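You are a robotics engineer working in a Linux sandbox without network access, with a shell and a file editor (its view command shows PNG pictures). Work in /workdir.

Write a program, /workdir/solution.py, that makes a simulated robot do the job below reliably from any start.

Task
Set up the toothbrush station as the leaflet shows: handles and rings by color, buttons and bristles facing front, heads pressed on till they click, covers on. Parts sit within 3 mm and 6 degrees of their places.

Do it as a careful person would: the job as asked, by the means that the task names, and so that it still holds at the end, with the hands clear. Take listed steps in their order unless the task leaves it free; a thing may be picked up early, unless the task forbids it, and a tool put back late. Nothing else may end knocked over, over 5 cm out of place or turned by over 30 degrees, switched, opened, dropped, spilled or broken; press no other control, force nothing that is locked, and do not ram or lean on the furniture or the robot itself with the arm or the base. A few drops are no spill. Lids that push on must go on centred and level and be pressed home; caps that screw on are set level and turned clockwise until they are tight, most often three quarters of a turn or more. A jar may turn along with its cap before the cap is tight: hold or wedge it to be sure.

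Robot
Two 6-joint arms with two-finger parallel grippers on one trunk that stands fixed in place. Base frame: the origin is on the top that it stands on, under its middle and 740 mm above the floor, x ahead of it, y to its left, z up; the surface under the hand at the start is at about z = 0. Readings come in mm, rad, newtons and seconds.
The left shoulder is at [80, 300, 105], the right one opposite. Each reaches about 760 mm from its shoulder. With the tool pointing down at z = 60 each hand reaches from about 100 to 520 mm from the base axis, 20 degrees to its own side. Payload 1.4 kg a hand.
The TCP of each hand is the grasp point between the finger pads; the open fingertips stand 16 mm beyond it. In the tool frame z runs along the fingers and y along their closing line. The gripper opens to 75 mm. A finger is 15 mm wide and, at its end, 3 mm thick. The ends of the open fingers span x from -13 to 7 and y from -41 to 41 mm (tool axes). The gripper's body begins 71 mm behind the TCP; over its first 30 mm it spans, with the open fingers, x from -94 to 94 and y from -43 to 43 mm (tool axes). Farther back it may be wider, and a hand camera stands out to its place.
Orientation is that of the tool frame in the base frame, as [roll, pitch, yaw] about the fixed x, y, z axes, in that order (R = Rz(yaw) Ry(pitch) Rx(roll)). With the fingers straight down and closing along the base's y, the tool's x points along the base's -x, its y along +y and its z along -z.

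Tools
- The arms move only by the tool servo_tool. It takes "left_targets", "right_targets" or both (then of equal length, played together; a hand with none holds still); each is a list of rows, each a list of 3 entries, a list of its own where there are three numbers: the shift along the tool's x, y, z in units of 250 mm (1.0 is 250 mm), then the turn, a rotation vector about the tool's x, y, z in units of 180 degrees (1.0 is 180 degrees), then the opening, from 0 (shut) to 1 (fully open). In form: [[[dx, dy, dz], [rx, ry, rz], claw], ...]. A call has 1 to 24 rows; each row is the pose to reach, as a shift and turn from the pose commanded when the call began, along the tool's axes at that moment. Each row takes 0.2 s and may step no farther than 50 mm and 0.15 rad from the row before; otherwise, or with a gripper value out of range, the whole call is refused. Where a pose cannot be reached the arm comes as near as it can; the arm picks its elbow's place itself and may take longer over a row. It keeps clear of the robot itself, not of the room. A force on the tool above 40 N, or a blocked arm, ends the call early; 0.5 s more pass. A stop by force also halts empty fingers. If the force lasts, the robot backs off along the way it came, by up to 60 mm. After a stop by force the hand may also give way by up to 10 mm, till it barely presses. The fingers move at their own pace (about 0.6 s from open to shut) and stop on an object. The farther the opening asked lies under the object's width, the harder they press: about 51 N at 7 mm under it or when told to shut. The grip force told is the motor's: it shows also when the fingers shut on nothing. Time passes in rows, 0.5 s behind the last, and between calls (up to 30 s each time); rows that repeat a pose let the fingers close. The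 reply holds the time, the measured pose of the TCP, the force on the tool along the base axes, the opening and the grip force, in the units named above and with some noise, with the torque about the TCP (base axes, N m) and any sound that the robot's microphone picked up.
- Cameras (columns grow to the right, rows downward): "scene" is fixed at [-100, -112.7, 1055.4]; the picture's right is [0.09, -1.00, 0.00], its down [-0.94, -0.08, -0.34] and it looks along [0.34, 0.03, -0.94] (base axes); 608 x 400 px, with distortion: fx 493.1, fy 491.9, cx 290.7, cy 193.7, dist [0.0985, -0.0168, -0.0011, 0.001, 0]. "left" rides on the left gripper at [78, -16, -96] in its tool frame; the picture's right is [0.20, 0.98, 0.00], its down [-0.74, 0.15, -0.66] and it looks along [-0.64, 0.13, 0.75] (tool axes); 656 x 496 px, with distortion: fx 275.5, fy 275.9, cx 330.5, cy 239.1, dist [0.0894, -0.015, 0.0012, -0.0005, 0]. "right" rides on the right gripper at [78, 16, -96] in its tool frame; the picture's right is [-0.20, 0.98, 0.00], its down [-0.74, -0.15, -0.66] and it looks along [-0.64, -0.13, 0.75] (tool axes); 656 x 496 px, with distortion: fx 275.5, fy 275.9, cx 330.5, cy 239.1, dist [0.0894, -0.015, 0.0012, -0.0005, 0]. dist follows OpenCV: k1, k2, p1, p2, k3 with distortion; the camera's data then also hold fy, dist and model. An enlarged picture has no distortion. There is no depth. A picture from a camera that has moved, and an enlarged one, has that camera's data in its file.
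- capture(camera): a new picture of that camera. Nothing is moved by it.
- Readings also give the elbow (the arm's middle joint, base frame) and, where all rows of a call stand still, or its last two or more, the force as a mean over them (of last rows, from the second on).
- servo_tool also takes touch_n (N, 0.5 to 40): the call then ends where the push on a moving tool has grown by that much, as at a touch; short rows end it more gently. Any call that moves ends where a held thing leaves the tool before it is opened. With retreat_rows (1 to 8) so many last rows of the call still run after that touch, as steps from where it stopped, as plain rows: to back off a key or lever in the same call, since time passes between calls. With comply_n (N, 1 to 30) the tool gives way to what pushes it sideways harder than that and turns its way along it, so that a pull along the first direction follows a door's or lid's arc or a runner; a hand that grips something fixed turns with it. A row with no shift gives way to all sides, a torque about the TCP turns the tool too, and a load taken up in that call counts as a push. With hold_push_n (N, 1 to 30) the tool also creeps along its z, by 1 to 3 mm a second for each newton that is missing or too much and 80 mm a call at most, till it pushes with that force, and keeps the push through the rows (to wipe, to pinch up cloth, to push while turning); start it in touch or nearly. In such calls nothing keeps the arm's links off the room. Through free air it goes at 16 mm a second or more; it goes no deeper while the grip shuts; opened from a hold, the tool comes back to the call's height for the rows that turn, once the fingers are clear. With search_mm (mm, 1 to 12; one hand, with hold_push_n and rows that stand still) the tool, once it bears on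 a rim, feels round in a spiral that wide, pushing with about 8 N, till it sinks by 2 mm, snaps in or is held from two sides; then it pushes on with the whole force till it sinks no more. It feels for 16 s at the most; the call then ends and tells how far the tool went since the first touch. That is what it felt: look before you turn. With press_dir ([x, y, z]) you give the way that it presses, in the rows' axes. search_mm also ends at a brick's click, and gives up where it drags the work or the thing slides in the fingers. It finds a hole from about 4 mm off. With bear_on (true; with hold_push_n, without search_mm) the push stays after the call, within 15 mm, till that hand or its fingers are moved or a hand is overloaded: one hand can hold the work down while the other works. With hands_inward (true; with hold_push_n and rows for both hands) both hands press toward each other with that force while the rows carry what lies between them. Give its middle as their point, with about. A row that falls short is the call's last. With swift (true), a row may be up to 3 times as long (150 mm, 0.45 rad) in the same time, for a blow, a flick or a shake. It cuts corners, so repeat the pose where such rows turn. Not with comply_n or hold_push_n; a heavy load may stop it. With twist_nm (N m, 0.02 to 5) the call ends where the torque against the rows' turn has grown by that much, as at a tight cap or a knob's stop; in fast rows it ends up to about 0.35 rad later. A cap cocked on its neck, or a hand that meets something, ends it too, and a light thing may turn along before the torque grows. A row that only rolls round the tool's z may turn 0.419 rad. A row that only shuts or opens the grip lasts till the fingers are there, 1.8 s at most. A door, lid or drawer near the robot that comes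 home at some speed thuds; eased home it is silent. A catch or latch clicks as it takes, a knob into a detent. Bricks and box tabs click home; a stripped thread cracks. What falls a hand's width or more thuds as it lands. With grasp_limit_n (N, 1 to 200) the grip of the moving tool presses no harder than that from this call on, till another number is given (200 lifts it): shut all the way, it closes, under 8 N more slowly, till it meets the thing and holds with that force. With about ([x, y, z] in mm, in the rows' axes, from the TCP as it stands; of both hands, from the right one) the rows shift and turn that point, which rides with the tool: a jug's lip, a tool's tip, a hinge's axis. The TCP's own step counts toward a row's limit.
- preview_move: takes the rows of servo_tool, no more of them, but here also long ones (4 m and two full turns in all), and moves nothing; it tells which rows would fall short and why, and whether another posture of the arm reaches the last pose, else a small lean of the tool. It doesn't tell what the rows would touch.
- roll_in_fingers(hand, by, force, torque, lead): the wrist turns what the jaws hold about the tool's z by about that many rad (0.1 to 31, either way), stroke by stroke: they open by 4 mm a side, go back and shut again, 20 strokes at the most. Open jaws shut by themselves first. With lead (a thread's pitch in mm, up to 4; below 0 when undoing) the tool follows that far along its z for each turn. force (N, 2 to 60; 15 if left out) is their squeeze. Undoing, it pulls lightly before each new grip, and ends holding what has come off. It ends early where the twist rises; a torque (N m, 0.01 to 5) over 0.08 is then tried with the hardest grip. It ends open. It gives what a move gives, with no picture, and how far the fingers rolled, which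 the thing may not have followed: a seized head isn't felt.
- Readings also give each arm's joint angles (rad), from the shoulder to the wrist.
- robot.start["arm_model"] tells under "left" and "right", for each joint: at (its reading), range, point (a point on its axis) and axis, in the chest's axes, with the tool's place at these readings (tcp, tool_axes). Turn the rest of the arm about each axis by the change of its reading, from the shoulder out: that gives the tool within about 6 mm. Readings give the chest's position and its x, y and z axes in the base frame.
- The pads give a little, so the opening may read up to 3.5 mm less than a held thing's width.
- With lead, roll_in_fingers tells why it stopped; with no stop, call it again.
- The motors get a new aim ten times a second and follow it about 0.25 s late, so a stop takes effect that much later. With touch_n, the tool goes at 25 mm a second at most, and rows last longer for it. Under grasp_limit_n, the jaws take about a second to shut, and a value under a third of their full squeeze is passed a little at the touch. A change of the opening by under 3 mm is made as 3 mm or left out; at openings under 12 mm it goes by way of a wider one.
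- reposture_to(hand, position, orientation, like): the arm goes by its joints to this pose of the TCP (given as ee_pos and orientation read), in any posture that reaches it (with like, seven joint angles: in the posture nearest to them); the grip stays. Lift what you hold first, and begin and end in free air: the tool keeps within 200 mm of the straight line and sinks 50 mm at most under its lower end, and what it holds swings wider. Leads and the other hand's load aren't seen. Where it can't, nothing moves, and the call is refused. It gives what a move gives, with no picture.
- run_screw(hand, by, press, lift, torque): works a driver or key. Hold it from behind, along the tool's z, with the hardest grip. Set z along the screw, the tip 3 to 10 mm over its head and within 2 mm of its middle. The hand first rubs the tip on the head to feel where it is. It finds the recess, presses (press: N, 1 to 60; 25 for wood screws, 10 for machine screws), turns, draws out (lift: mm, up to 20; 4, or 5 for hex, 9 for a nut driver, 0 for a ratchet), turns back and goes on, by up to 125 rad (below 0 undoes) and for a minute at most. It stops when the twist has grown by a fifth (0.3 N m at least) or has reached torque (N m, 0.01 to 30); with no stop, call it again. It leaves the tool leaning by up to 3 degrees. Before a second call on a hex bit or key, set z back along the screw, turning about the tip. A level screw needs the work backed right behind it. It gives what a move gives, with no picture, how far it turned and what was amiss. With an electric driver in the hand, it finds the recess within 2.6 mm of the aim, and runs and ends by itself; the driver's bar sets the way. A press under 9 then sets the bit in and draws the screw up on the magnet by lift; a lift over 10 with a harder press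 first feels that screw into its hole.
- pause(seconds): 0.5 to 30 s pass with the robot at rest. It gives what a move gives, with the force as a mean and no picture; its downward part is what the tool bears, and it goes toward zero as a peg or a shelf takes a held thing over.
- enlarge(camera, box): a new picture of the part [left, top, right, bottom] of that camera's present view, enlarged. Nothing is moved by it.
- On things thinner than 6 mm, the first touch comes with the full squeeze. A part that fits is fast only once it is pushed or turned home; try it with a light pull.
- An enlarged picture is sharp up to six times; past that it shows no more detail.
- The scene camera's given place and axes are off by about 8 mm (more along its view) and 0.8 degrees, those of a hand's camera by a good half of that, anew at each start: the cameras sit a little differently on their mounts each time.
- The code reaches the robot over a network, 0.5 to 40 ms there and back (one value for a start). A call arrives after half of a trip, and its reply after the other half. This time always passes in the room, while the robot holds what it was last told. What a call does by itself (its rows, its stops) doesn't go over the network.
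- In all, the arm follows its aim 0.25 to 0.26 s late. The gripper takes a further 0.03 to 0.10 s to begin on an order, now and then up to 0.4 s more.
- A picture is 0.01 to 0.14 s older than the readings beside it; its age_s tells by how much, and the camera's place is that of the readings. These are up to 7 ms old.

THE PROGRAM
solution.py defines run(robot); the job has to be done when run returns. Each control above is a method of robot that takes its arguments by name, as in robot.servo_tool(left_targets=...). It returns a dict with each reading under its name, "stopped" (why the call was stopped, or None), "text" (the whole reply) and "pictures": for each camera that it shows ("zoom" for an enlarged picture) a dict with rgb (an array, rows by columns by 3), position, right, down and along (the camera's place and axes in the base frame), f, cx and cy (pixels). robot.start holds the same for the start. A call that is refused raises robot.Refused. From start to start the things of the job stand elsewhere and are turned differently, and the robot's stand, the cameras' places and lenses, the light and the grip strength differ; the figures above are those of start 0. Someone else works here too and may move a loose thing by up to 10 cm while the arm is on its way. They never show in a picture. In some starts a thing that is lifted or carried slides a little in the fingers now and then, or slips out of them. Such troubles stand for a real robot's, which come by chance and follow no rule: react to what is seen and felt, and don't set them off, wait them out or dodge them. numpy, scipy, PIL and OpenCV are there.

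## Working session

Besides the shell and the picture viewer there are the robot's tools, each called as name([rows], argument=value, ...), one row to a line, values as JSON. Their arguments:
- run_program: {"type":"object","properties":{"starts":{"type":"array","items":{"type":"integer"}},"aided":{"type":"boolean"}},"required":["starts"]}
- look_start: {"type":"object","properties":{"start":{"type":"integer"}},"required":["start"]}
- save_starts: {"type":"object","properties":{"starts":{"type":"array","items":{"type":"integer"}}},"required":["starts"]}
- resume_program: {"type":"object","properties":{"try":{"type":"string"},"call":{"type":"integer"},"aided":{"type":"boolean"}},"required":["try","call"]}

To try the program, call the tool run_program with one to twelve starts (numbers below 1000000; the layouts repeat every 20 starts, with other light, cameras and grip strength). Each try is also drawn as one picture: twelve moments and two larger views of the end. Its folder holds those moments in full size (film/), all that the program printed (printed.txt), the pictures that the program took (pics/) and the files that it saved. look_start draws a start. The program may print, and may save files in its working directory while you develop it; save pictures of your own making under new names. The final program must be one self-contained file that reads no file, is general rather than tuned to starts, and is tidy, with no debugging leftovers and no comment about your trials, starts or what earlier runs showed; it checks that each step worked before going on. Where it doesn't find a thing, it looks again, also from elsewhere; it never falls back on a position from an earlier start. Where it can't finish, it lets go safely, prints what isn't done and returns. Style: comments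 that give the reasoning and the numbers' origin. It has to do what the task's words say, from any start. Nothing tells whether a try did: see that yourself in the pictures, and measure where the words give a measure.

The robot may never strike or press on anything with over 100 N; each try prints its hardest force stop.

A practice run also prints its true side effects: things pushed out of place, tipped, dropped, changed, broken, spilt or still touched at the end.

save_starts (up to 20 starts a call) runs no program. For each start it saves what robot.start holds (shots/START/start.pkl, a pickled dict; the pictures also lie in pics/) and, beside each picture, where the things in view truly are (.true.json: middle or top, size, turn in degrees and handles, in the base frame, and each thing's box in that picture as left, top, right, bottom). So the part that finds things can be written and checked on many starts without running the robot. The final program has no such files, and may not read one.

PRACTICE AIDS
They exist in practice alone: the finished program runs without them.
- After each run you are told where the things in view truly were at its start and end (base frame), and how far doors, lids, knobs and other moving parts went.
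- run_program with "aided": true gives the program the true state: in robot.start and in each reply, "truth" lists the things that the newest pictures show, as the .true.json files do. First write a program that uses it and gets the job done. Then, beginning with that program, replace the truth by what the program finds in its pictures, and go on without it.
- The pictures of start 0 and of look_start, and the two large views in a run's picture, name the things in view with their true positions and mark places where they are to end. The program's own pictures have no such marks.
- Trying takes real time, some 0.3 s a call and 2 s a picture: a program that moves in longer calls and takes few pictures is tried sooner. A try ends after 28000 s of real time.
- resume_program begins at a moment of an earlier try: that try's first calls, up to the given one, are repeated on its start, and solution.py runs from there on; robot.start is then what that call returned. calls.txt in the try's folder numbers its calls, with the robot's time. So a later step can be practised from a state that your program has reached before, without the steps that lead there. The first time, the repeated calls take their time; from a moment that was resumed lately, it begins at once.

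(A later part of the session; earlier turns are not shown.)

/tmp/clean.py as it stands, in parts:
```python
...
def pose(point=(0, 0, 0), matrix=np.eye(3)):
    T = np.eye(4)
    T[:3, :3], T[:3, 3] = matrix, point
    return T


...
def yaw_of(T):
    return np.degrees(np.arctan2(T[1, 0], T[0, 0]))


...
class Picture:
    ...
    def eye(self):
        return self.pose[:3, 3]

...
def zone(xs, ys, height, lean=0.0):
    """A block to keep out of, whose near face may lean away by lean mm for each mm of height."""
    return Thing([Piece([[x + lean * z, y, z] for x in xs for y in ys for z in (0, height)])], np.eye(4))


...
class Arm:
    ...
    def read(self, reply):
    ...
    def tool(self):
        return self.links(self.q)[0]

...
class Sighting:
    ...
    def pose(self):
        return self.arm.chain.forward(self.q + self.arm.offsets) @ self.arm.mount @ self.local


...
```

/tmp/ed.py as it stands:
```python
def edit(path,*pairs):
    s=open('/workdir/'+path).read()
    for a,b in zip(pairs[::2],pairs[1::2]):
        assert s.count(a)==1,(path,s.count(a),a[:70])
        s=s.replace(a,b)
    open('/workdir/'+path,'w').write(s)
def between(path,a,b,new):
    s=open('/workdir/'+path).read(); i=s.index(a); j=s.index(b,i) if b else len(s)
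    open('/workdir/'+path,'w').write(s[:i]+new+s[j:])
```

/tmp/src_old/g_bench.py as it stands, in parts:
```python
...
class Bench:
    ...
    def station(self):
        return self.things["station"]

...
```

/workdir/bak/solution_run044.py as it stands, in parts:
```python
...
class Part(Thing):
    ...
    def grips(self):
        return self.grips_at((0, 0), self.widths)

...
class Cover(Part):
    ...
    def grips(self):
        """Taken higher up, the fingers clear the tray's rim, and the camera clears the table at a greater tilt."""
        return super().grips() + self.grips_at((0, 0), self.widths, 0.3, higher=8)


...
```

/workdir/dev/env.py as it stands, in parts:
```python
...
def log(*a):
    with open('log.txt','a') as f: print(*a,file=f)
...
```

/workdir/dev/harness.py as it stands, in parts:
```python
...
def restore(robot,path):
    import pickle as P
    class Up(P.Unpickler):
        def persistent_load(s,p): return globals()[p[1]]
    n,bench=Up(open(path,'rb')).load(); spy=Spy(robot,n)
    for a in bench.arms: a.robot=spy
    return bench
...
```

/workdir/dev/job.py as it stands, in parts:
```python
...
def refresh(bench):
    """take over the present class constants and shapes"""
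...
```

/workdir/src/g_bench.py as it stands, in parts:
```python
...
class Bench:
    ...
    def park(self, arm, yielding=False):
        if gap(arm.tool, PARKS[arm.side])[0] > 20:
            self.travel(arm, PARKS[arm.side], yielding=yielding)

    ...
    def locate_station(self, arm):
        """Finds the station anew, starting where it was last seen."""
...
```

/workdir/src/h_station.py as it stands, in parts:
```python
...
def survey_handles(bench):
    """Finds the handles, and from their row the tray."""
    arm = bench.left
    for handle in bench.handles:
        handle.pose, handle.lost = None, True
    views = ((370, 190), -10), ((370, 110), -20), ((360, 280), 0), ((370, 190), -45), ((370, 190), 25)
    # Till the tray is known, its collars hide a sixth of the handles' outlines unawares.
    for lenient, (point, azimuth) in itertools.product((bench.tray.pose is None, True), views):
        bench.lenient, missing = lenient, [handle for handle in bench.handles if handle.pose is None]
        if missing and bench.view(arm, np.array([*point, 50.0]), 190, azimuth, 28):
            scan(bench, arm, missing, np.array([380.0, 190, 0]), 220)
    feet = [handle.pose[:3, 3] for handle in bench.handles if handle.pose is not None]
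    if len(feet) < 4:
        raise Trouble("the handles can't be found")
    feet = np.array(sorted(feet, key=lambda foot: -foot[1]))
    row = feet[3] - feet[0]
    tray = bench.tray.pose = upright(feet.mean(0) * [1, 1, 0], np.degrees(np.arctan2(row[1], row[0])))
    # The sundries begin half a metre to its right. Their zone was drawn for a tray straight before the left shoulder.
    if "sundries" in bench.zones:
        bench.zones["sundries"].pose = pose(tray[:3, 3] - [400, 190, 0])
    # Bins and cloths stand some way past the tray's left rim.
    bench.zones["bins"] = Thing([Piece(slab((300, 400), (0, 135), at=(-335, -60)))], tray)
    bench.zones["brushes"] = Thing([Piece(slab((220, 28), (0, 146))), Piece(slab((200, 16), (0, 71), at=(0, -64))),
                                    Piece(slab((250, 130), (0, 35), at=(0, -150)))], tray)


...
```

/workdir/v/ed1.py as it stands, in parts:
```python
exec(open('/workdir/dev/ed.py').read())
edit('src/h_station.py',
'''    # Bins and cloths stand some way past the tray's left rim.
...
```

```bash
cd /workdir && cat > v/ed2.py <<'E'
exec(open('/workdir/dev/ed.py').read())
edit('src/h_station.py',
'''    # The sundries begin half a metre to its right. Their zone was drawn for a tray straight before the left shoulder.
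    if "sundries" in bench.zones:
        bench.zones["sundries"].pose = pose(tray[:3, 3] - [400, 190, 0])
    # Bins and cloths stand some way past the tray's left rim.
''','''    # The sundries begin half a metre to the tray's right; bins and cloths stand some way past its left rim.
    if "sundries" in bench.zones:
        bench.zones["sundries"] = zone(tray[0, 3] - [210, 30], tray[1, 3] - [850, 480], 92)
''')
E
python3 v/ed2.py && python3 dev/build.py v/clean.py && cat src/g_find.py src/f_calibrate.py | grep -v "^ *log("
```

```text
2547 lines; too long: []
unused globals []


# ----------------------------------------------------------------------------------------------
# Finding parts
# ----------------------------------------------------------------------------------------------
def extent(pieces, where, margin=0.0):
    corners = np.vstack([piece.corners for piece in pieces])
    low, high = corners.min(0) - margin, corners.max(0) + margin
    return carry(where, cube((low + high) / 2, (high - low) / 2))


def narrowing(doubt):
    """The reaches of a fit's rounds for a thing that may be doubt mm off."""
    return [reach for reach in (12, 9, 6, 4) if reach <= 1.3 * doubt] + [2.5, 1.5, 0.8, 0.6]


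def blob_middle(part, where):
    return carry(where, np.mean(part.blob.heights) * UP + part.blob.ahead * FRONT)


def find_front(picture, part, where, others, freedom):
    """A fit can lay a part's outline well and yet miss the marks on its front. The part is then tried in
    all turns, each time with a new freedom(thing). Returns the best pose."""
    def rating(seen):
        marks = picture.support(seen, others, [part.mark])[0]
        return marks + picture.support(seen, others)[0], marks, seen.pose

    best = rating(Thing(part.pieces, where))
    # 12 degrees are under 3 mm at the marks, which the first reach spans.
    for turn in sorted(range(-180, 180, 12), key=abs):
        if best[1] > 0.82:
            break
        seen = Thing(part.pieces, where @ upright((0, 0, 0), turn))
        if (seen.pose[:3, :3] @ FRONT) @ unit((picture.eye - where[:3, 3]) * [1, 1, 0]) > 0.25:
            spin = Freedom(seen, 0.01, (0.01, 0.01, 8), axes=where[:3, :3])
            fit([(picture, seen)], [freedom(seen), spin], (2.5, 1.5, 1.5, 0.8, 0.6), others)
            rival = rating(seen)
            best = rival if rival[0] > best[0] + 0.1 and rival[1] > 0.55 else best
    return best[2]


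def leaning(picture, part, guess, others):
    """Fits a part that may have come to lean on something. Returns a support and the pose.

    So free a fit has to be clearly better than an upright one, so its support is marked down."""
    seen = Thing(part.pieces, shifted(guess, 5 * UP))
    for _ in range(2):
        fit([(picture, seen)], [Freedom(seen, 15, 12, blob_middle(part, seen.pose))], narrowing(12), others)
    share, count = picture.support(seen, others, sheen=False)
    return share / part.plain * (count > 35 and lean_of(seen.pose) < 40) - 0.2, seen.pose


def identify(picture, part, poses, known):
    """Fits a part from each of the poses in turn. Returns the best support and pose."""
    def freedom(thing):
        return Freedom(thing, (8, 8, 3), (1.5, 1.5, 15), blob_middle(part, thing.pose))

    def rating(where):
        share, count = picture.support(Thing(part.pieces, where), known, sheen=False)
        return share / part.plain * (count > 35 and lean_of(where) < 8)

    share, where = 0.0, poses[0]
    for i, guess in enumerate(poses):
        seen = Thing(part.pieces, guess)
        fit([(picture, seen)], [freedom(seen)], narrowing(part.blob.diameter / 2.6), known)
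        share, where = max((share, where), (rating(seen.pose), seen.pose), key=first)
        if share > 0.9 or (i > 1 and share < 0.25):
            break
    if part.mark and share > 0.4:
        where = find_front(picture, part, where, known, freedom)
        share = rating(where)
    if part.dropped and share < 0.8:
        share, where = max((share, where), *(leaning(picture, part, guess, known) for guess in poses[:2]), key=first)
    return share, standing(where)


def look_round(bench, arm, middle, but=()):
    """Takes a wide picture and lays it on the known things round a point.

    That corrects the arm in this posture, and brings the tray and the loose parts in view up to date."""
    picture, known = arm.look(), [thing for thing in bench.things if thing not in but]
    near = [thing for thing in known if thing is not arm.load and apart(thing.pose[:3, 3], middle) < 220
            and picture.support(thing, known)[1] > 25]
    loose = [part for part in bench.parts if part in known and not part.seated and part is not arm.load]
    on_tray = [part for part in loose if part.pose[2, 3] < 10 and bench.on_tray(part.pose[:3, 3])]
    rigid = [picture] + picture.hand + [arm.load] * (arm.load is not None)
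    begun, trials = poses_of(rigid + known), []
    # An arm can be farther off than the first reach: if most things are missed, the fit is begun from round about.
    for shift in [np.zeros(3)] + [13 * heading(azimuth) for azimuth in range(0, 360, 60) if len(near) > 2]:
        put_back(begun)
        camera = Freedom(rigid, 7, 0.7, middle)
        camera.move(np.r_[shift, 0, 0, 0])
        own = {part: Freedom(part, (2, 2, 1), (0.5, 0.5, 2)) for part in loose if part in near}
        # Only the station tells whether it is the tray or the camera that isn't where it was thought to be.
        tray = [Freedom([bench.tray] + on_tray, (3, 3, 0.5), (0.01, 0.01, 0.7), middle)] if (
            arm is bench.left and on_tray and bench.station in near) else []
        fit([(picture, thing) for thing in near], [camera, *tray, *own.values()], (11, 8, 5, 3, 2, 1), known)
        sure = [thing for thing in near if picture.support(thing, known)[0] > 0.6]
        unfounded = [own[part] for part in own if part not in sure]
        unfounded += tray * (bench.station not in sure or len(set(sure) & set(on_tray)) < 2) + [camera] * (not sure)
        for freedom in unfounded:
            freedom.move(-freedom.moved)
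        trials.append((2 * len(sure) >= len(near), poses_of(rigid + known)))
        if trials[-1][0]:
            break
    put_back(max(trials, key=first)[1])
    arm.correct(picture)
    return picture


def scan(bench, arm, wanted, around, reach, picture=None):
    """Looks for parts from where the arm stands: patches of their paint in a wide picture, each then
    checked in an enlarged one. Returns the parts that weren't found."""
    picture, missing, tried = picture or look_round(bench, arm, around, wanted), list(wanted), set()
    for part in wanted:
        known = [thing for thing in bench.things if thing not in missing]
        others = [thing for thing in known if isinstance(thing, Part)]

        def vacant(point):
            return all(apart(other.pose[:3, 3], point) > 15 for other in others)

        def unexplained(poses):
            middle = blob_middle(part, poses[0])
            return ((type(part), part.paint, *middle) not in tried and vacant(middle)
                    and not picture.hidden(middle[None], others)[0])

        for poses in itertools.islice(filter(unexplained, part.guesses(picture, around, reach)), 4):
            tried.add((type(part), part.paint, *blob_middle(part, poses[0])))
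            close = arm.look(extent(part.pieces, poses[0], 14))
            share, where = identify(close, part, poses, known)
            if share > bench.standard and vacant(where[:3, 3]):
                part.pose, part.lost = where, False
                missing.remove(part)
                break
    return missing


def search(bench, part):
    """Finds a part anew: from over the place where it was last seen, then from round about."""
    last = part.pose[:3, 3] * [1, 1, 0] if part.pose is not None else bench.home_of(part)
    arm = bench.nearer(last)
    bench.make_way(arm)
    ahead = unit(last - arm.chain.base)
    for forth, aside, turn in ((25, 0, 0), (25, -70, -25), (25, 70, 25), (110, 0, 0), (-60, 0, 35), (25, 0, -60),
                               (25, 0, 60)):
        point = last + forth * ahead + aside * np.cross(UP, ahead) + 20 * UP
        if bench.view(arm, point, 110 + part.height / 2, bench.radial(arm, point) + turn, 18):
            if not scan(bench, arm, [part], last, 170):
                return check_neighbours(bench, arm, part)
    raise Lost("the %s can't be found" % part.name)


def examine(bench, arm, part, doubt):
    """Refines the pose of a part that is within doubt mm of where it is thought to be, or that has slid
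    down in the fingers. Returns its support."""
    def freedom(thing):
        return in_fingers(arm, thing, doubt) if held else Freedom(thing, (doubt, doubt, 2), (0.8, 0.8, 1.5 * doubt))

    def rating(where):
        return picture.support(Thing(part.pieces, where), others)[0] / part.plain

    held, others = arm.load is part, [thing for thing in bench.things if thing is not part]
    drops = [-drop * UP for drop in np.arange(0, min(46, part.height - part.tips[1]) if held else 1, 5)]
    picture = arm.look(np.vstack([extent(part.pieces, shifted(part.pose, drop), doubt + 2) for drop in drops]))
    share, where = 0.0, part.pose
    # A fit can settle on the wrong edges, so a poor one is begun again from elsewhere.
    starts = [(drop, doubt) for drop in drops] + [(rise * UP, 0) for rise in (0, 2, -2)]
    for shift, reach in starts + [(0.8 * doubt * heading(azimuth), doubt) for azimuth in range(0, 360, 60)]:
        seen = Thing(part.pieces, shifted(part.pose, shift))
        fit([(picture, seen)], [freedom(seen)], narrowing(reach), others)
        share, where = max((share, where), (rating(seen.pose), seen.pose), key=first)
        if share > 0.85:
            break
    # Between shut fingers the marks lie in the dark.
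    if part.mark and share > 0.4 and not held:
        where = find_front(picture, part, where, others, freedom)
        share = rating(where)
    if part.dropped and share < 0.8 and not held:
        share, where = max((share, where), leaning(picture, part, part.pose, others), key=first)
    if share > 0.45:
        part.pose = where
        if held:
            arm.hold = inverse(arm.tool) @ part.pose
    return share


def in_fingers(arm, thing, doubt):
    """How a held thing can move: hardly along the closing line, and it turns most easily round that."""
    return Freedom(thing, (doubt, 0.3 + doubt / 5, doubt), (doubt / 2, doubt, doubt / 2),
                   arm.tool[:3, 3], arm.tool[:3, :3])


def check_neighbours(bench, arm, part):
    """Finds again the loose parts near a part that are no longer where they were."""
    picture, gone = look_round(bench, arm, part.pose[:3, 3]), []
    for other in bench.parts:
        if other is part or other.seated or other.pose is None or gap(other.pose, part.pose)[0] > 200:
            continue
        middle, half = blob_middle(other, other.pose), other.blob.diameter / 2
        points = np.vstack([cube(middle, half + 3), middle])
        rest = [thing for thing in bench.parts if thing is not other and thing.pose is not None]
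        if picture.shows(picture.project(points), 10).all() and not picture.hidden(points, rest).any():
            # Allowing for the arm's errors, some of its paint has to show within 10 mm.
            probes = middle + np.array(list(itertools.product((-10, -5, 0, 5, 10), repeat=3)))
            if np.nanmean(picture.painted(picture.project(probes), other.paint)) < 0.03:
                gone.append(other)
    if gone:
        for other in scan(bench, arm, gone, part.pose[:3, 3], 200, picture=picture):
            other.lost = True


# ----------------------------------------------------------------------------------------------
# Calibration. The station's four printed rings are the target.
# ----------------------------------------------------------------------------------------------
def find_station(picture, load=()):
    """The station's pose, from at least three of its rings in one picture, or None.

    load lists the things that stand on it, with their poses in its frame."""
    spots = {colour: picture.spots(colour + " print", 40, (BAR_TOP, BAR_TOP), (260, -110), 270, 29)[:3]
             for colour in COLOURS}
    guesses = []
    for i, j in itertools.combinations(range(4), 2):
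        for (_, a), (_, b) in itertools.product(spots[COLOURS[i]], spots[COLOURS[j]]):
            pitch = (b - a) / (j - i)
            score = sum(max([s for s, place in spots[colour] if np.linalg.norm(place - a - (k - i) * pitch) < 9],
                            default=0) for k, colour in enumerate(COLOURS))
            if 50 < np.linalg.norm(pitch) < 80:
                guesses.append((score + 0.01 * (j - i), a + (1.5 - i) * pitch + BAR_TOP * UP, pitch))
    for _, middle, pitch in sorted(guesses, key=first, reverse=True)[:3]:
        # A wrong pitch tells that the camera is higher or lower than it was thought to be.
        middle = picture.eye + (middle - picture.eye) * 64 / np.linalg.norm(pitch)
        station = Thing(STATION, upright(middle, np.degrees(np.arctan2(pitch[1], pitch[0]))) @ pose(-ROW_MIDDLE))
        things = [station] + [Thing(thing.pieces, station.pose @ thing.pose) for thing in load]
        fit([(picture, thing) for thing in things], [Freedom(things, 15, 4, middle)], (7, 5, 3, 2, 1, 1))
        # The rings' inner edges blur into the sockets. A handle leaves little of its ring in view, but stands in for it.
        station.pieces = [piece for piece in STATION if not piece.hole]
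        shares = [max(picture.support(thing, things, [colour, colour + " print"])[0] for thing in things)
                  for colour in COLOURS]
        if sum(share > 0.7 for share in shares) >= 3:
            return station.pose
    return None


def cast_of(picture, station):
    """The colour, scaled to 1, of the station's white top, or None where too little of it shows."""
    x, y = np.meshgrid([-122, -64, 0, 64, 122], np.linspace(18, 58, 9))
    points = carry(station, np.c_[x.ravel(), y.ravel(), np.full(x.size, BAR_TOP)])
    pixels = picture.project(points)
    colours = picture.sample(pixels)
    usable = picture.shows(pixels) & ~picture.hidden(points, []) & (colours.max(1) < 0.98) & (colours.min(1) > 0.25)
    return np.median(colours[usable] / colours[usable, 1:2], axis=0) if usable.sum() >= 6 else None


def fit_mount(arm, pictures):
    """Finds where the camera sits on the hand from the open fingers in its pictures."""
    fingers = fingers_at(np.eye(4), 75.0)
    views = [copy.copy(picture) for picture in pictures]
    for view in views:
        view.pose, view.hand = arm.given_mount, []
    fit([(view, finger) for view in views for finger in fingers], [Freedom(views, 8, 0.2)], (12, 8, 4, 2, 1, 1))
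    if max(min(view.support(finger)[0] for finger in fingers) for view in views) < 0.7:
        raise Trouble("the %s camera doesn't show its fingers" % arm.side)
    arm.mount = arm.finger_mount = views[0].pose


class Sighting:
    """The station's pose in the frame of an arm's camera, and a number for the place at which it stood."""

    def __init__(self, arm, local, place):
        self.arm, self.q, self.local, self.place = arm, arm.q, local, place

    @property
    def pose(self):
        return self.arm.chain.forward(self.q + self.arm.offsets) @ self.arm.mount @ self.local


def fit_offsets(arms, sightings):
    """Finds the encoder offsets that make all sightings of the station agree. Returns its latest pose."""
    rough = {seen.place: seen.pose for seen in sightings}
    # Offsets are 1 to 3 degrees. The fingers fix the camera but for a small turn about their tips.
    spread = np.r_[np.radians([2.5] * 6 + [0.6] * 3), [0.5] * 3]

    def unpack(x):
        for arm, part in zip(arms, x[:24].reshape(2, 12) * spread):
            arm.offsets = part[:6]
            arm.mount = pose(FINGERTIP + part[9:], rot(part[6:9])) @ pose(-FINGERTIP) @ arm.finger_mount
        return {place: upright([T[0, 3] + dx, T[1, 3] + dy, 0], yaw_of(T) + turn)
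                for (place, T), (dx, dy, turn) in zip(rough.items(), x[24:].reshape(-1, 3))}

    def misfit(x):
        stations, misses = unpack(x), [x[:24]]
        for seen in sightings:
            T, station = seen.pose, stations[seen.place]
            # Play in the gears leaves about 1.5 mm and 0.5 degrees unexplained.
            misses += [(carry(T, ROW_MIDDLE) - carry(station, ROW_MIDDLE)) / 1.5,
                       np.degrees(cv2.Rodrigues(T[:3, :3] @ station[:3, :3].T)[0].ravel()) / 0.5]
        return np.concatenate(misses)

    result = least_squares(misfit, np.zeros(24 + 3 * len(rough)), loss="soft_l1", f_scale=2.0, max_nfev=30)
    return unpack(result.x)[sightings[-1].place]
```

```bash
cd /workdir && cat src/c_tparts.py | grep -v "^ *log("; sed -n 290,306p src/i_moves.py; grep -n -i -E "\b(trial|tries|start [0-9]|run [0-9]|layout|earlier|seen in|practice|sim)" v/clean.py
```

```text
# ----------------------------------------------------------------------------------------------
# The parts: how each kind is recognised, gripped and fitted
# ----------------------------------------------------------------------------------------------
Grip = collections.namedtuple("Grip", "cost pose width")  # the hand's pose is given in the part's frame
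Blob = collections.namedtuple("Blob", "diameter heights hole ahead capped", defaults=(0.0, 0.0, False))


def facing_front(corners):
    """Turns corners that were made along z so that they stand out of a part's front."""
    return corners[:, [0, 2, 1]] * [1, -1, 1]


class Part(Thing):
    period = 15  # the yaw after which it looks the same; round parts are tried in steps this wide
    blob = None  # the round patch of paint by which it is first picked out
    tips = None  # how far the fingertips stay short of its axis, and above its foot
    widths = None  # its width between the fingers, for each direction from which they may come
    tilt = 30  # the hand's tilt that suits it best
    squeeze = 200  # N: no limit
    entries = None  # the heights over its seat at which it has to find its way onto or into something
    slack = 0.5  # mm that it may be off centre at the last entry: half of its play there
    stroke = 6.0  # mm by which it is lowered past an entry; caught there, it then presses with 3 N
    within = (2.3, 1.8)  # mm that it may be seen beside and over its place: the task's 3, less the measurement's error
    # mm by which it is aimed toward the arm's shoulder. Caught on a rim, the soft arm skids away from
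    # its shoulder, so a near miss mends itself.
    near = 0.0
    lever = 29.0  # mm that a turn of 1 rad about its axis counts for in a fine move
    pushes = (5,)  # N: the forces with which it is seated, one after the other
    snaps = False
    level = 4.5  # degrees that it may lean on its place
    straight = 4.0  # degrees that it may be askew there: the task's 6, less what the measurement may be off
    spare = 8.0  # mm by which the fingers open to let it go
    mark = None  # the paint of the small pieces that tell its front
    plain = 1.0  # the share of its outline that can be expected to show in its paint

    def __init__(self, name, paint, pieces, carrier, seat):
        """seat is its place in the frame of the thing that is to carry it."""
        super().__init__(pieces, None)
        self.name, self.paint, self.carrier, self.seat = name, paint, carrier, seat
        self.seated, self.snapped, self.dropped, self.lost = False, False, False, True
        self.least_width = min(self.widths.values())

    @property
    def place(self):
        return self.carrier.pose @ self.seat

    @property
    def round(self):
        return self.period < 90

    def alike(self, where):
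        """The poses that can't be told from this one."""
        return [where @ upright((0, 0, 0), yaw) for yaw in range(0, 360, self.period)]

    def grips(self):
        return self.grips_at((0, 0), self.widths)

    def grips_at(self, centre, widths, cost=0.0, least_tilt=-26, higher=0.0):
        grips = []
        for (turn, width), tilt in itertools.product(widths.items(), range(least_tilt, 47, 4)):
            # Leaning back, as near the arm's own foot, the far corner of the 12 mm wide tips is the lowest.
            short, height = self.tips + max(-np.sin(np.radians(tilt)), 0) * np.array([10, 12])
            tips = hand_pose([*centre, height + higher] - short * heading(90 + turn), 90 + turn, tilt)
            grips.append(Grip(cost + abs(tilt - self.tilt) / 30 + abs(turn) / 90, tips @ pose(-FINGERTIP), width))
        return grips

    def view(self, height):
        """Points, in the frame of its place, round what has to be seen when its foot is so high."""
        return cube(height * UP, np.array([self.blob.diameter / 2 + 9] * 2 + [22]))

    def guesses(self, picture, around, reach):
        """For each patch of its paint in a picture, the poses that it may have there."""
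        diameter, heights, hole, ahead, capped = self.blob
        turns = sorted(range(30 - self.period // 2, self.period // 2 + 1, 30), key=abs)[:7] if not self.round else [0]
        spots = picture.spots(self.paint, diameter, np.add(heights, TRAY_FLOOR), around, reach, hole, capped)
        for _, place in spots[:12]:
            toward = np.degrees(np.arctan2(*(place - picture.eye)[1::-1])) - 90
            yield [upright(place + TRAY_FLOOR * UP, toward + turn) @ pose(-ahead * FRONT) for turn in turns]

    def lift(self, grip):
        """The rise that takes the fingertips 10 mm over its top, and a held part over the collars."""
        return max(45.0, self.height + 10 - carry(grip.pose, FINGERTIP)[2])


class Handle(Part):
    period, blob, tips, entries, slack = 360, Blob(25.9, (20, 112)), (-2, 63), (24,), 0.9
    widths, mark = dict.fromkeys((0, -20, 20, -45, 45, -135, 135, 180), 25.9), "button"
    BUTTON = 83.0  # its height

    def __init__(self, colour, station):
        pieces = [Piece(lathe((0, 23), (1.7, 25.9), (103, 25.9), (112.7, 21.3)), colour),
                  Piece(facing_front(lathe((12.2, 10.4), (13.8, 10.4), at=(0, self.BUTTON), count=24)), "button"),
                  Piece(lathe((112.7, 9.1), (121.8, 9.1), count=24), "white"),  # neck
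                  Piece(lathe((121.8, 5.7), (138.3, 5.7), (140, 2), count=24), "white")]  # shaft
        super().__init__(colour + " handle", colour, pieces, station, pose(SOCKETS[colour] - 24 * UP))


class Ring(Part):
    """It passes the shaft's tip, then the neck, and rests on the handle's shoulder."""
    blob, tips, widths = Blob(21.5, (0, 8.9), 10.4), (3, 1.2), {0: 21.5}
    entries, slack = (27.3, 9.1), 0.4

    def __init__(self, handle):
        pieces = [Piece(lathe((0, 19.5), (1, 21.5), (8.15, 21.5), (8.9, 20)), handle.paint),
                  Piece(circle(5.2, 8.9), handle.paint, UP, hole=True)]
        super().__init__(handle.paint + " ring", handle.paint, pieces, handle, pose(112.7 * UP))


class Head(Part):
    """The fingers take its flat plate, and their tips bear on its cone when it is pressed."""
    period, blob, tips, tilt, mark = 360, Blob(10, (46, 64), ahead=6), (0, 25), 34, "tuft"
    widths, entries, pushes, snaps = {0: 11.4, 180: 11.4}, (18.2,), (8, 14, 19, 24, 29, 34), True
    straight = 2.4  # as a mean with its handle

    def __init__(self, handle):
        plate = np.vstack([slab((11.4, 4.4), (45.2, 64.9), 1.4, (0, 0.5)),
                           slab((8.5, 1.5), (43.8, 66.3), 0.1, (0, 0.5))])
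        pieces = [Piece(lathe((0, 14.1), (18.3, 14.1), (31.2, 7.2), count=24), "white"),
                  Piece(lathe((31.2, 7.2), (43.8, 6.2), count=24), "white"), Piece(plate, "white")]
        # 6 rows of 3 tufts, blue and white in turn.
        for row, column in itertools.product(range(6), (-1, 0, 1)):
            tuft = lathe((1.7, 2.95), (10.8, 2.95), at=(3.22 * column, 62.9 - 3.25 * row), count=12)
            pieces.append(Piece(facing_front(tuft), "tuft" if (row + column) % 2 else None))
        super().__init__("head of the %s brush" % handle.paint, "sky", pieces, handle, pose(121.8 * UP))


class Cover(Part):
    period, blob, tips, tilt = 180, Blob(24, (0, 30)), (2, 10), 34
    widths, entries, pushes = {0: 20, 90: 23}, (26.5,), (6,)

    def __init__(self, head):
        body = Piece(np.vstack([slab((20.15, 23), (0, 27.5), 4.7), slab((18.6, 21.5), (29.3,), 4),
                                slab((15.1, 18), (30.1,), 2.6)]), "dull sky")
        super().__init__(head.name.replace("head", "cover"), "sky", [body], head, pose([0, -3.5, 39.8]))

    def grips(self):
        """Taken higher up, the fingers clear the tray's rim, and the camera clears the table at a greater tilt."""
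        return super().grips() + self.grips_at((0, 0), self.widths, 0.3, higher=8)


class Insert(Part):
    """Its sides can't be gripped so near the brushes: the fingers go into two pockets and take the
    wall between them."""
    period, blob, tips, tilt = 360, Blob(58.7, (0, 16)), (2.7, 7), 34
    widths, entries, slack, near, lever = {0: 21.6, 180: 21.6}, (5,), 0.6, 0.6, 100.0
    pushes = (6, 11)  # it may sit tight in its fence
    level = 1.3  # caught on the 5 mm high fence, it leans by 1.6 degrees or more
    POCKETS = {"tumbler": (-55.9, 49.3), "toothpaste": (5.3, 29.4), "floss": (59.6, 39.6)}  # x, diameter

    def __init__(self, station):
        pieces = [Piece(np.vstack([slab((173.4, 57.5), (0,), 4.1), slab((174.6, 58.7), (0.8, 16), 4.7)]), "teal")]
        pieces += [Piece(circle(width / 2, 16, (x, 0)), "teal", UP, hole=True) for x, width in self.POCKETS.values()]
        super().__init__("drip insert", "teal", pieces, station, pose([0, -29.6, 12]))

    def grips(self):
        """Either wall, at a tilt at which the wedge-shaped fingers fit the pockets; its sides will do to move it."""
        return (self.grips_at((-20.6, 0), self.widths, least_tilt=14)
                + self.grips_at((29.7, 0), dict.fromkeys(self.widths, 19.9), 0.6, least_tilt=14)
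                + self.grips_at((0, 0), dict.fromkeys((90, -90), 58.7), 1.2))

    def view(self, height):
        """Its whole length, with the fence and the bar."""
        return cube(np.array([0, 28, 11 + height]), np.array([110, 60, 14]))

    def guesses(self, picture, around, reach):
        for place, axis, length, width in picture.patches(self.paint, TRAY_FLOOR + 12, around, reach + 90):
            if 150 < length < 210 and 45 < width < 90:
                yield [upright(place + TRAY_FLOOR * UP, axis + turn) for turn in (0, 180)]


class Sundry(Part):
    """What stands in the insert. These are hollow or soft, and get a light grip."""
    entries, slack, near, squeeze, tilt, spare = (11.5,), 0.6, 0.6, 14, 34, 6.0
    within = (3.5, 3.5)  # that deep in its pocket it drops home and has 1.4 mm of play; the rest is measuring error

    def __init__(self, name, paint, pieces, insert):
        super().__init__(name, paint, pieces, insert, pose([Insert.POCKETS[name][0], 0, 4.5]))


class Tumbler(Sundry):
    blob, tips, widths = Blob(47, (0, 72)), (0, 42), {0: 47.8}
    plain = 0.8  # its glossy flanks mirror the table
    stroke, near = 9.0, 1.2  # it can still catch when it is 4 mm into its pocket

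    def __init__(self, insert):
        pieces = [Piece(lathe((0, 44.2), (1.3, 46.5), (71.4, 48.1), (72.1, 46.6)), "purple"),
                  Piece(circle(20.6, 72.1), "purple", UP, hole=True)]
        super().__init__("tumbler", "purple", pieces, insert)

    def view(self, height):
        """All of it, for its foot mirrors the insert and is hard to make out."""
        return cube((height + 28) * UP, np.array([30, 30, 46]))


class Paste(Sundry):
    """It stands on its cap, and flattens from there to its crimp."""
    period, blob, tips, widths = 180, Blob(27.9, (0, 20.5), capped=True), (0, 58), {0: 38.5}

    def __init__(self, insert):
        def section(height):
            share = (height - 20.5) / 65.5
            return circle(0.5, height) * [27.2 + 11.5 * share, 27.2 - 20.5 * share, 1]

        pieces = [Piece(lathe((0, 25), (1, 27.9), (20.5, 27.9)), "red")]
        pieces += [Piece(np.vstack([section(low), section(high)]), paint)
                   for low, high, paint in ((20.5, 42, "white"), (42, 52.9, "red"), (52.9, 86, "white"))]
        super().__init__("toothpaste", "red", pieces, insert)


class Floss(Sundry):
    blob, tips, widths, tilt = Blob(37.8, (0, 25.7), capped=True), (4, 24), {0: 38}, 38

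    def __init__(self, insert):
        lid = lathe((25.7, 37), (26.2, 38), (31.7, 38), (33.3, 36.6), (34, 34.8))
        super().__init__("floss", "yellow", [Piece(lathe((0, 37), (0.8, 37.8), (25.7, 37.7)), "yellow"),
                                             Piece(lid, "white")], insert)
def measure(bench, part, points, doubt, loose):
    """Finds a part and what lies under it in enlarged pictures of the points, and corrects the arms by that.

    Each arm may be doubt mm off, and the part loose mm. Returns the part's best support, and the least
    that it or its underlay has in any picture."""
    left, right = bench.arms
    arms = [left, right] if right.posted else [left]
    pictures = [arm.look(points) for arm in arms]
    stack, under, middle = bench.stack(part), underlay(bench, part), points.mean(0)
    groups = [[picture] + picture.hand + [part] * (arm.load is part) for arm, picture in zip(arms, pictures)]
    if right.posted:
        pictures[1].hand += pictures[0].hand
    movers = sum(groups, stack + [part])
    begun, trials = poses_of(movers), []

    def pooled(picture, things):
        shares, counts = np.array([picture.support(thing, bench.things) for thing in things]).T
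993:    def settle(self, goal, point=(0, 0, 0), within=0.65, tries=3):
997:        for _ in range(tries):
1004:        A command that simply lay below the point would bend the soft wrist and make the hand skid."""
1052:            for a, b, c in piece.corners[ConvexHull(piece.corners).simplices]:
1199:        """Motor angles at random round q, to get out of a corner that no simple lift leaves."""
1200:        trials = q + np.random.default_rng(0).normal(size=(8 * count, 6)) * [0.3, 0.2, 0.25, 0.25, 0.3, 0.3]
1202:        return trials[((trials > low + 0.05) & (trials < high - 0.05)).all(1) & (trials[:, 2] > 0.5)]
1311:    rough = {seen.place: seen.pose for seen in sightings}
1324:        for seen in sightings:
1478:        return bool(set.intersection(*({seen.place for seen in self.sightings if seen.arm is arm} for arm in self.arms)))
1487:        tolerance = 10 if sum(seen.arm is arm for seen in self.sightings) >= 4 else 25
1491:        for seen in [seen for seen in since_drag if seen.arm is arm][-1:] + since_drag[-1:] * self.tied:
1633:    begun, trials = poses_of(rigid + known), []
1649:        trials.append((2 * len(sure) >= len(near), poses_of(rigid + known)))
1650:        if trials[-1][0]:
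1652:    put_back(max(trials, key=first)[1])
1990:    arm.settle(over(part.lift(grip) - 5), within=1.5, tries=2)
1996:    arm.settle(over(0), within=0.9, tries=2)
2226:    begun, trials = poses_of(movers), []
2247:        trials.append((min(worst, seen.min()) * (1 if used == 2 else 0.7), seen[0], used, poses_of(movers)))
2248:        if trials[-1][0] > 0.55:
2250:    worst, seen, used, poses = max(trials, key=first)
2421:    def trial(where, doubt):
2426:    share, poses = trial(part.pose, 2)
2430:            rival = trial(part.place @ upright((0, 0, 0), twist), 2)
2436:            share, poses = trial(part.place, 4)
```

```bash
cd /workdir && cat > solution.py <<'E'
exec(open('/workdir/dev/env.py').read())
@guarded
def run(robot):
    bench=restore(robot,'/workdir/runs/042_start127/p14.ckpt'); refresh(bench)
    for arm in bench.arms:
        arm.correction=np.eye(4); arm.read(robot.start); arm.q=arm.motors; arm.command=arm.reading; arm.claw=1.0 if arm.opening>60 else 0.0
    log('before',bench.station.pose[:3,3],yaw_of(bench.station.pose),bench.right.tool[:3,3],bench.left.tool[:3,3])
    bench.locate_station(bench.right)
    log('after',bench.station.pose[:3,3],yaw_of(bench.station.pose),bench.right.tool[:3,3])
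    bench.park(bench.right)
E
```

```text
(no output)
```

resume_program(try="042_start127", call=817, aided=false)

```text
start 127: the program ran to its end; ended at 975 s after 5 calls; force stops 0; side effects: tb tray left is still touched; tb cover is still touched; picture: runs/045_start127/film.png
truly, at the start (base frame, mm): toothbrush station middle [267.0, -64.0, 18.0], turned -175.0 degrees; drip insert middle [233.0, -441.0, 12.0], turned -90.0 degrees; rinsing tumbler middle [330.0, -507.0, 40.0], turned -90.0 degrees; travel toothpaste middle [331.0, -371.0, 47.0], turned -90.0 degrees; floss pot middle [330.0, -437.0, 21.0], turned -90.0 degrees; blue brush handle middle [403.0, 160.0, 74.0], turned -90.0 degrees; blue name ring middle [282.0, 220.0, 9.0], turned -90.0 degrees; bristle cover middle [218.0, 298.0, 19.0], turned 98.0 degrees; pink brush handle middle [403.0, 280.0, 74.0], turned -90.0 degrees; pink name ring middle [282.0, 100.0, 9.0], turned -90.0 degrees; bristle cover middle [225.0, 220.0, 19.0], turned -90.0 degrees; green brush handle middle [403.0, 100.0, 74.0], turned -90.0 degrees; green name ring middle [282.0, 280.0, 9.0], turned -90.0 degrees; bristle cover middle [216.0, 145.0, 19.0], turned 100.0 degrees; orange brush handle middle [403.0, 220.0, 74.0], turned -90.0 degrees; orange name ring middle [282.0, 160.0, 9.0], turned -90.0 degrees
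truly, at the end (base frame, mm): toothbrush station middle [222.0, -108.0, 18.0], turned 154.0 degrees; drip insert middle [233.0, -441.0, 12.0], turned -90.0 degrees; rinsing tumbler middle [330.0, -507.0, 40.0], turned -90.0 degrees; travel toothpaste middle [331.0, -371.0, 47.0], turned -90.0 degrees; floss pot middle [330.0, -437.0, 21.0], turned -90.0 degrees; blue brush handle middle [291.0, -184.0, 82.0], turned 152.0 degrees; blue name ring middle [291.0, -184.0, 129.0], turned 132.0 degrees; bristle cover middle [305.0, 183.0, 56.0], turned 87.0 degrees; pink brush handle middle [233.0, -156.0, 82.0], turned 154.0 degrees; pink name ring middle [234.0, -156.0, 129.0], turned -167.0 degrees; green brush handle middle [176.0, -128.0, 82.0], turned 153.0 degrees; green name ring middle [176.0, -128.0, 129.0], turned 156.0 degrees; orange brush handle middle [118.0, -100.0, 82.0], turned 154.0 degrees; sonic brush head middle [291.0, -183.0, 166.0], turned 153.0 degrees; sonic brush head middle [234.0, -155.0, 166.0], turned 153.0 degrees; sonic brush head middle [177.0, -126.0, 166.0], turned 154.0 degrees
```

```bash
cd /workdir && cat runs/045_start127/log.txt | cut -c1-200; python3 dev/build.py && grep -c "log(" solution.py; rm -rf bak/src_run046 && cp -r src bak/src_run046 && cp solution.py bak/solution_run046.py && diff bak/solution_run044.py solution.py
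```

```text
before [220.7  -22.21   0.  ] 179.07370954094955 [  38.08 -113.24  262.12] [301.36 189.55  60.33]
  sight right [0, 0, 0, 0, 0, 0, 0, 0, 8, 8, 8, 8, 8, 13] [ 225.61 -109.29    0.  ] [ 1.52  0.26 -0.42 -0.9   1.72 -1.85]
after [ 225.61 -109.29    0.  ] 154.9547260236423 [ 180.8  -171.85  234.02]
2547 lines; too long: []
unused globals []
0
1778c1778,1780
<     # Bins and cloths stand some way past the tray's left rim.
---
>     # The sundries begin half a metre to the tray's right; bins and cloths stand some way past its left rim.
>     if "sundries" in bench.zones:
>         bench.zones["sundries"] = zone(tray[0, 3] - [210, 30], tray[1, 3] - [850, 480], 92)
1821,1825c1823,1825
< def drag_station(bench, waypoints):
<     """Grips the station's bar with the right hand and slides it toward the last waypoint, as far as
<     the wrist can roll."""
<     arm, station = bench.right, bench.station
<     path = [station.pose]
---
> def plan_drag(bench, waypoints):
>     """A grip on the station's bar, and as much of the way through the waypoints as the right arm can go with it."""
>     path = [bench.station.pose]
1831,1832c1831,1832
<     grips = [hand_pose(ROW_MIDDLE + UP, azimuth, 0) for azimuth in (0, 180)]
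<     space = bench.space(arm, [station, bench.zones.get("station")])
---
>     grips = [hand_pose(ROW_MIDDLE + [along, 0, 1], azimuth, 0) for along in (0, -64, 64) for azimuth in (0, 180)]
>     space = bench.space(bench.right, [bench.station, bench.zones.get("station")])
1841,1843c1841,1843
<     grip = max(grips, key=steps)
<     path = path[:steps(grip)]
<     if len(path) < 2:
---
>     # Held off its middle, the station twists the soft wrist: such a grip has to get five times as far.
>     grip = max(grips, key=lambda grip: (steps(grip) - 1) / (5 if grip[0, 3] else 1))
>     if steps(grip) < 2:
1844a1845,1851
>     return grip, path[:steps(grip)]
> 
> 
> def drag_station(bench, waypoints):
>     """Grips the station's bar with the right hand and slides it toward the last waypoint."""
>     arm, station = bench.right, bench.station
>     grip, path = plan_drag(bench, waypoints)
```

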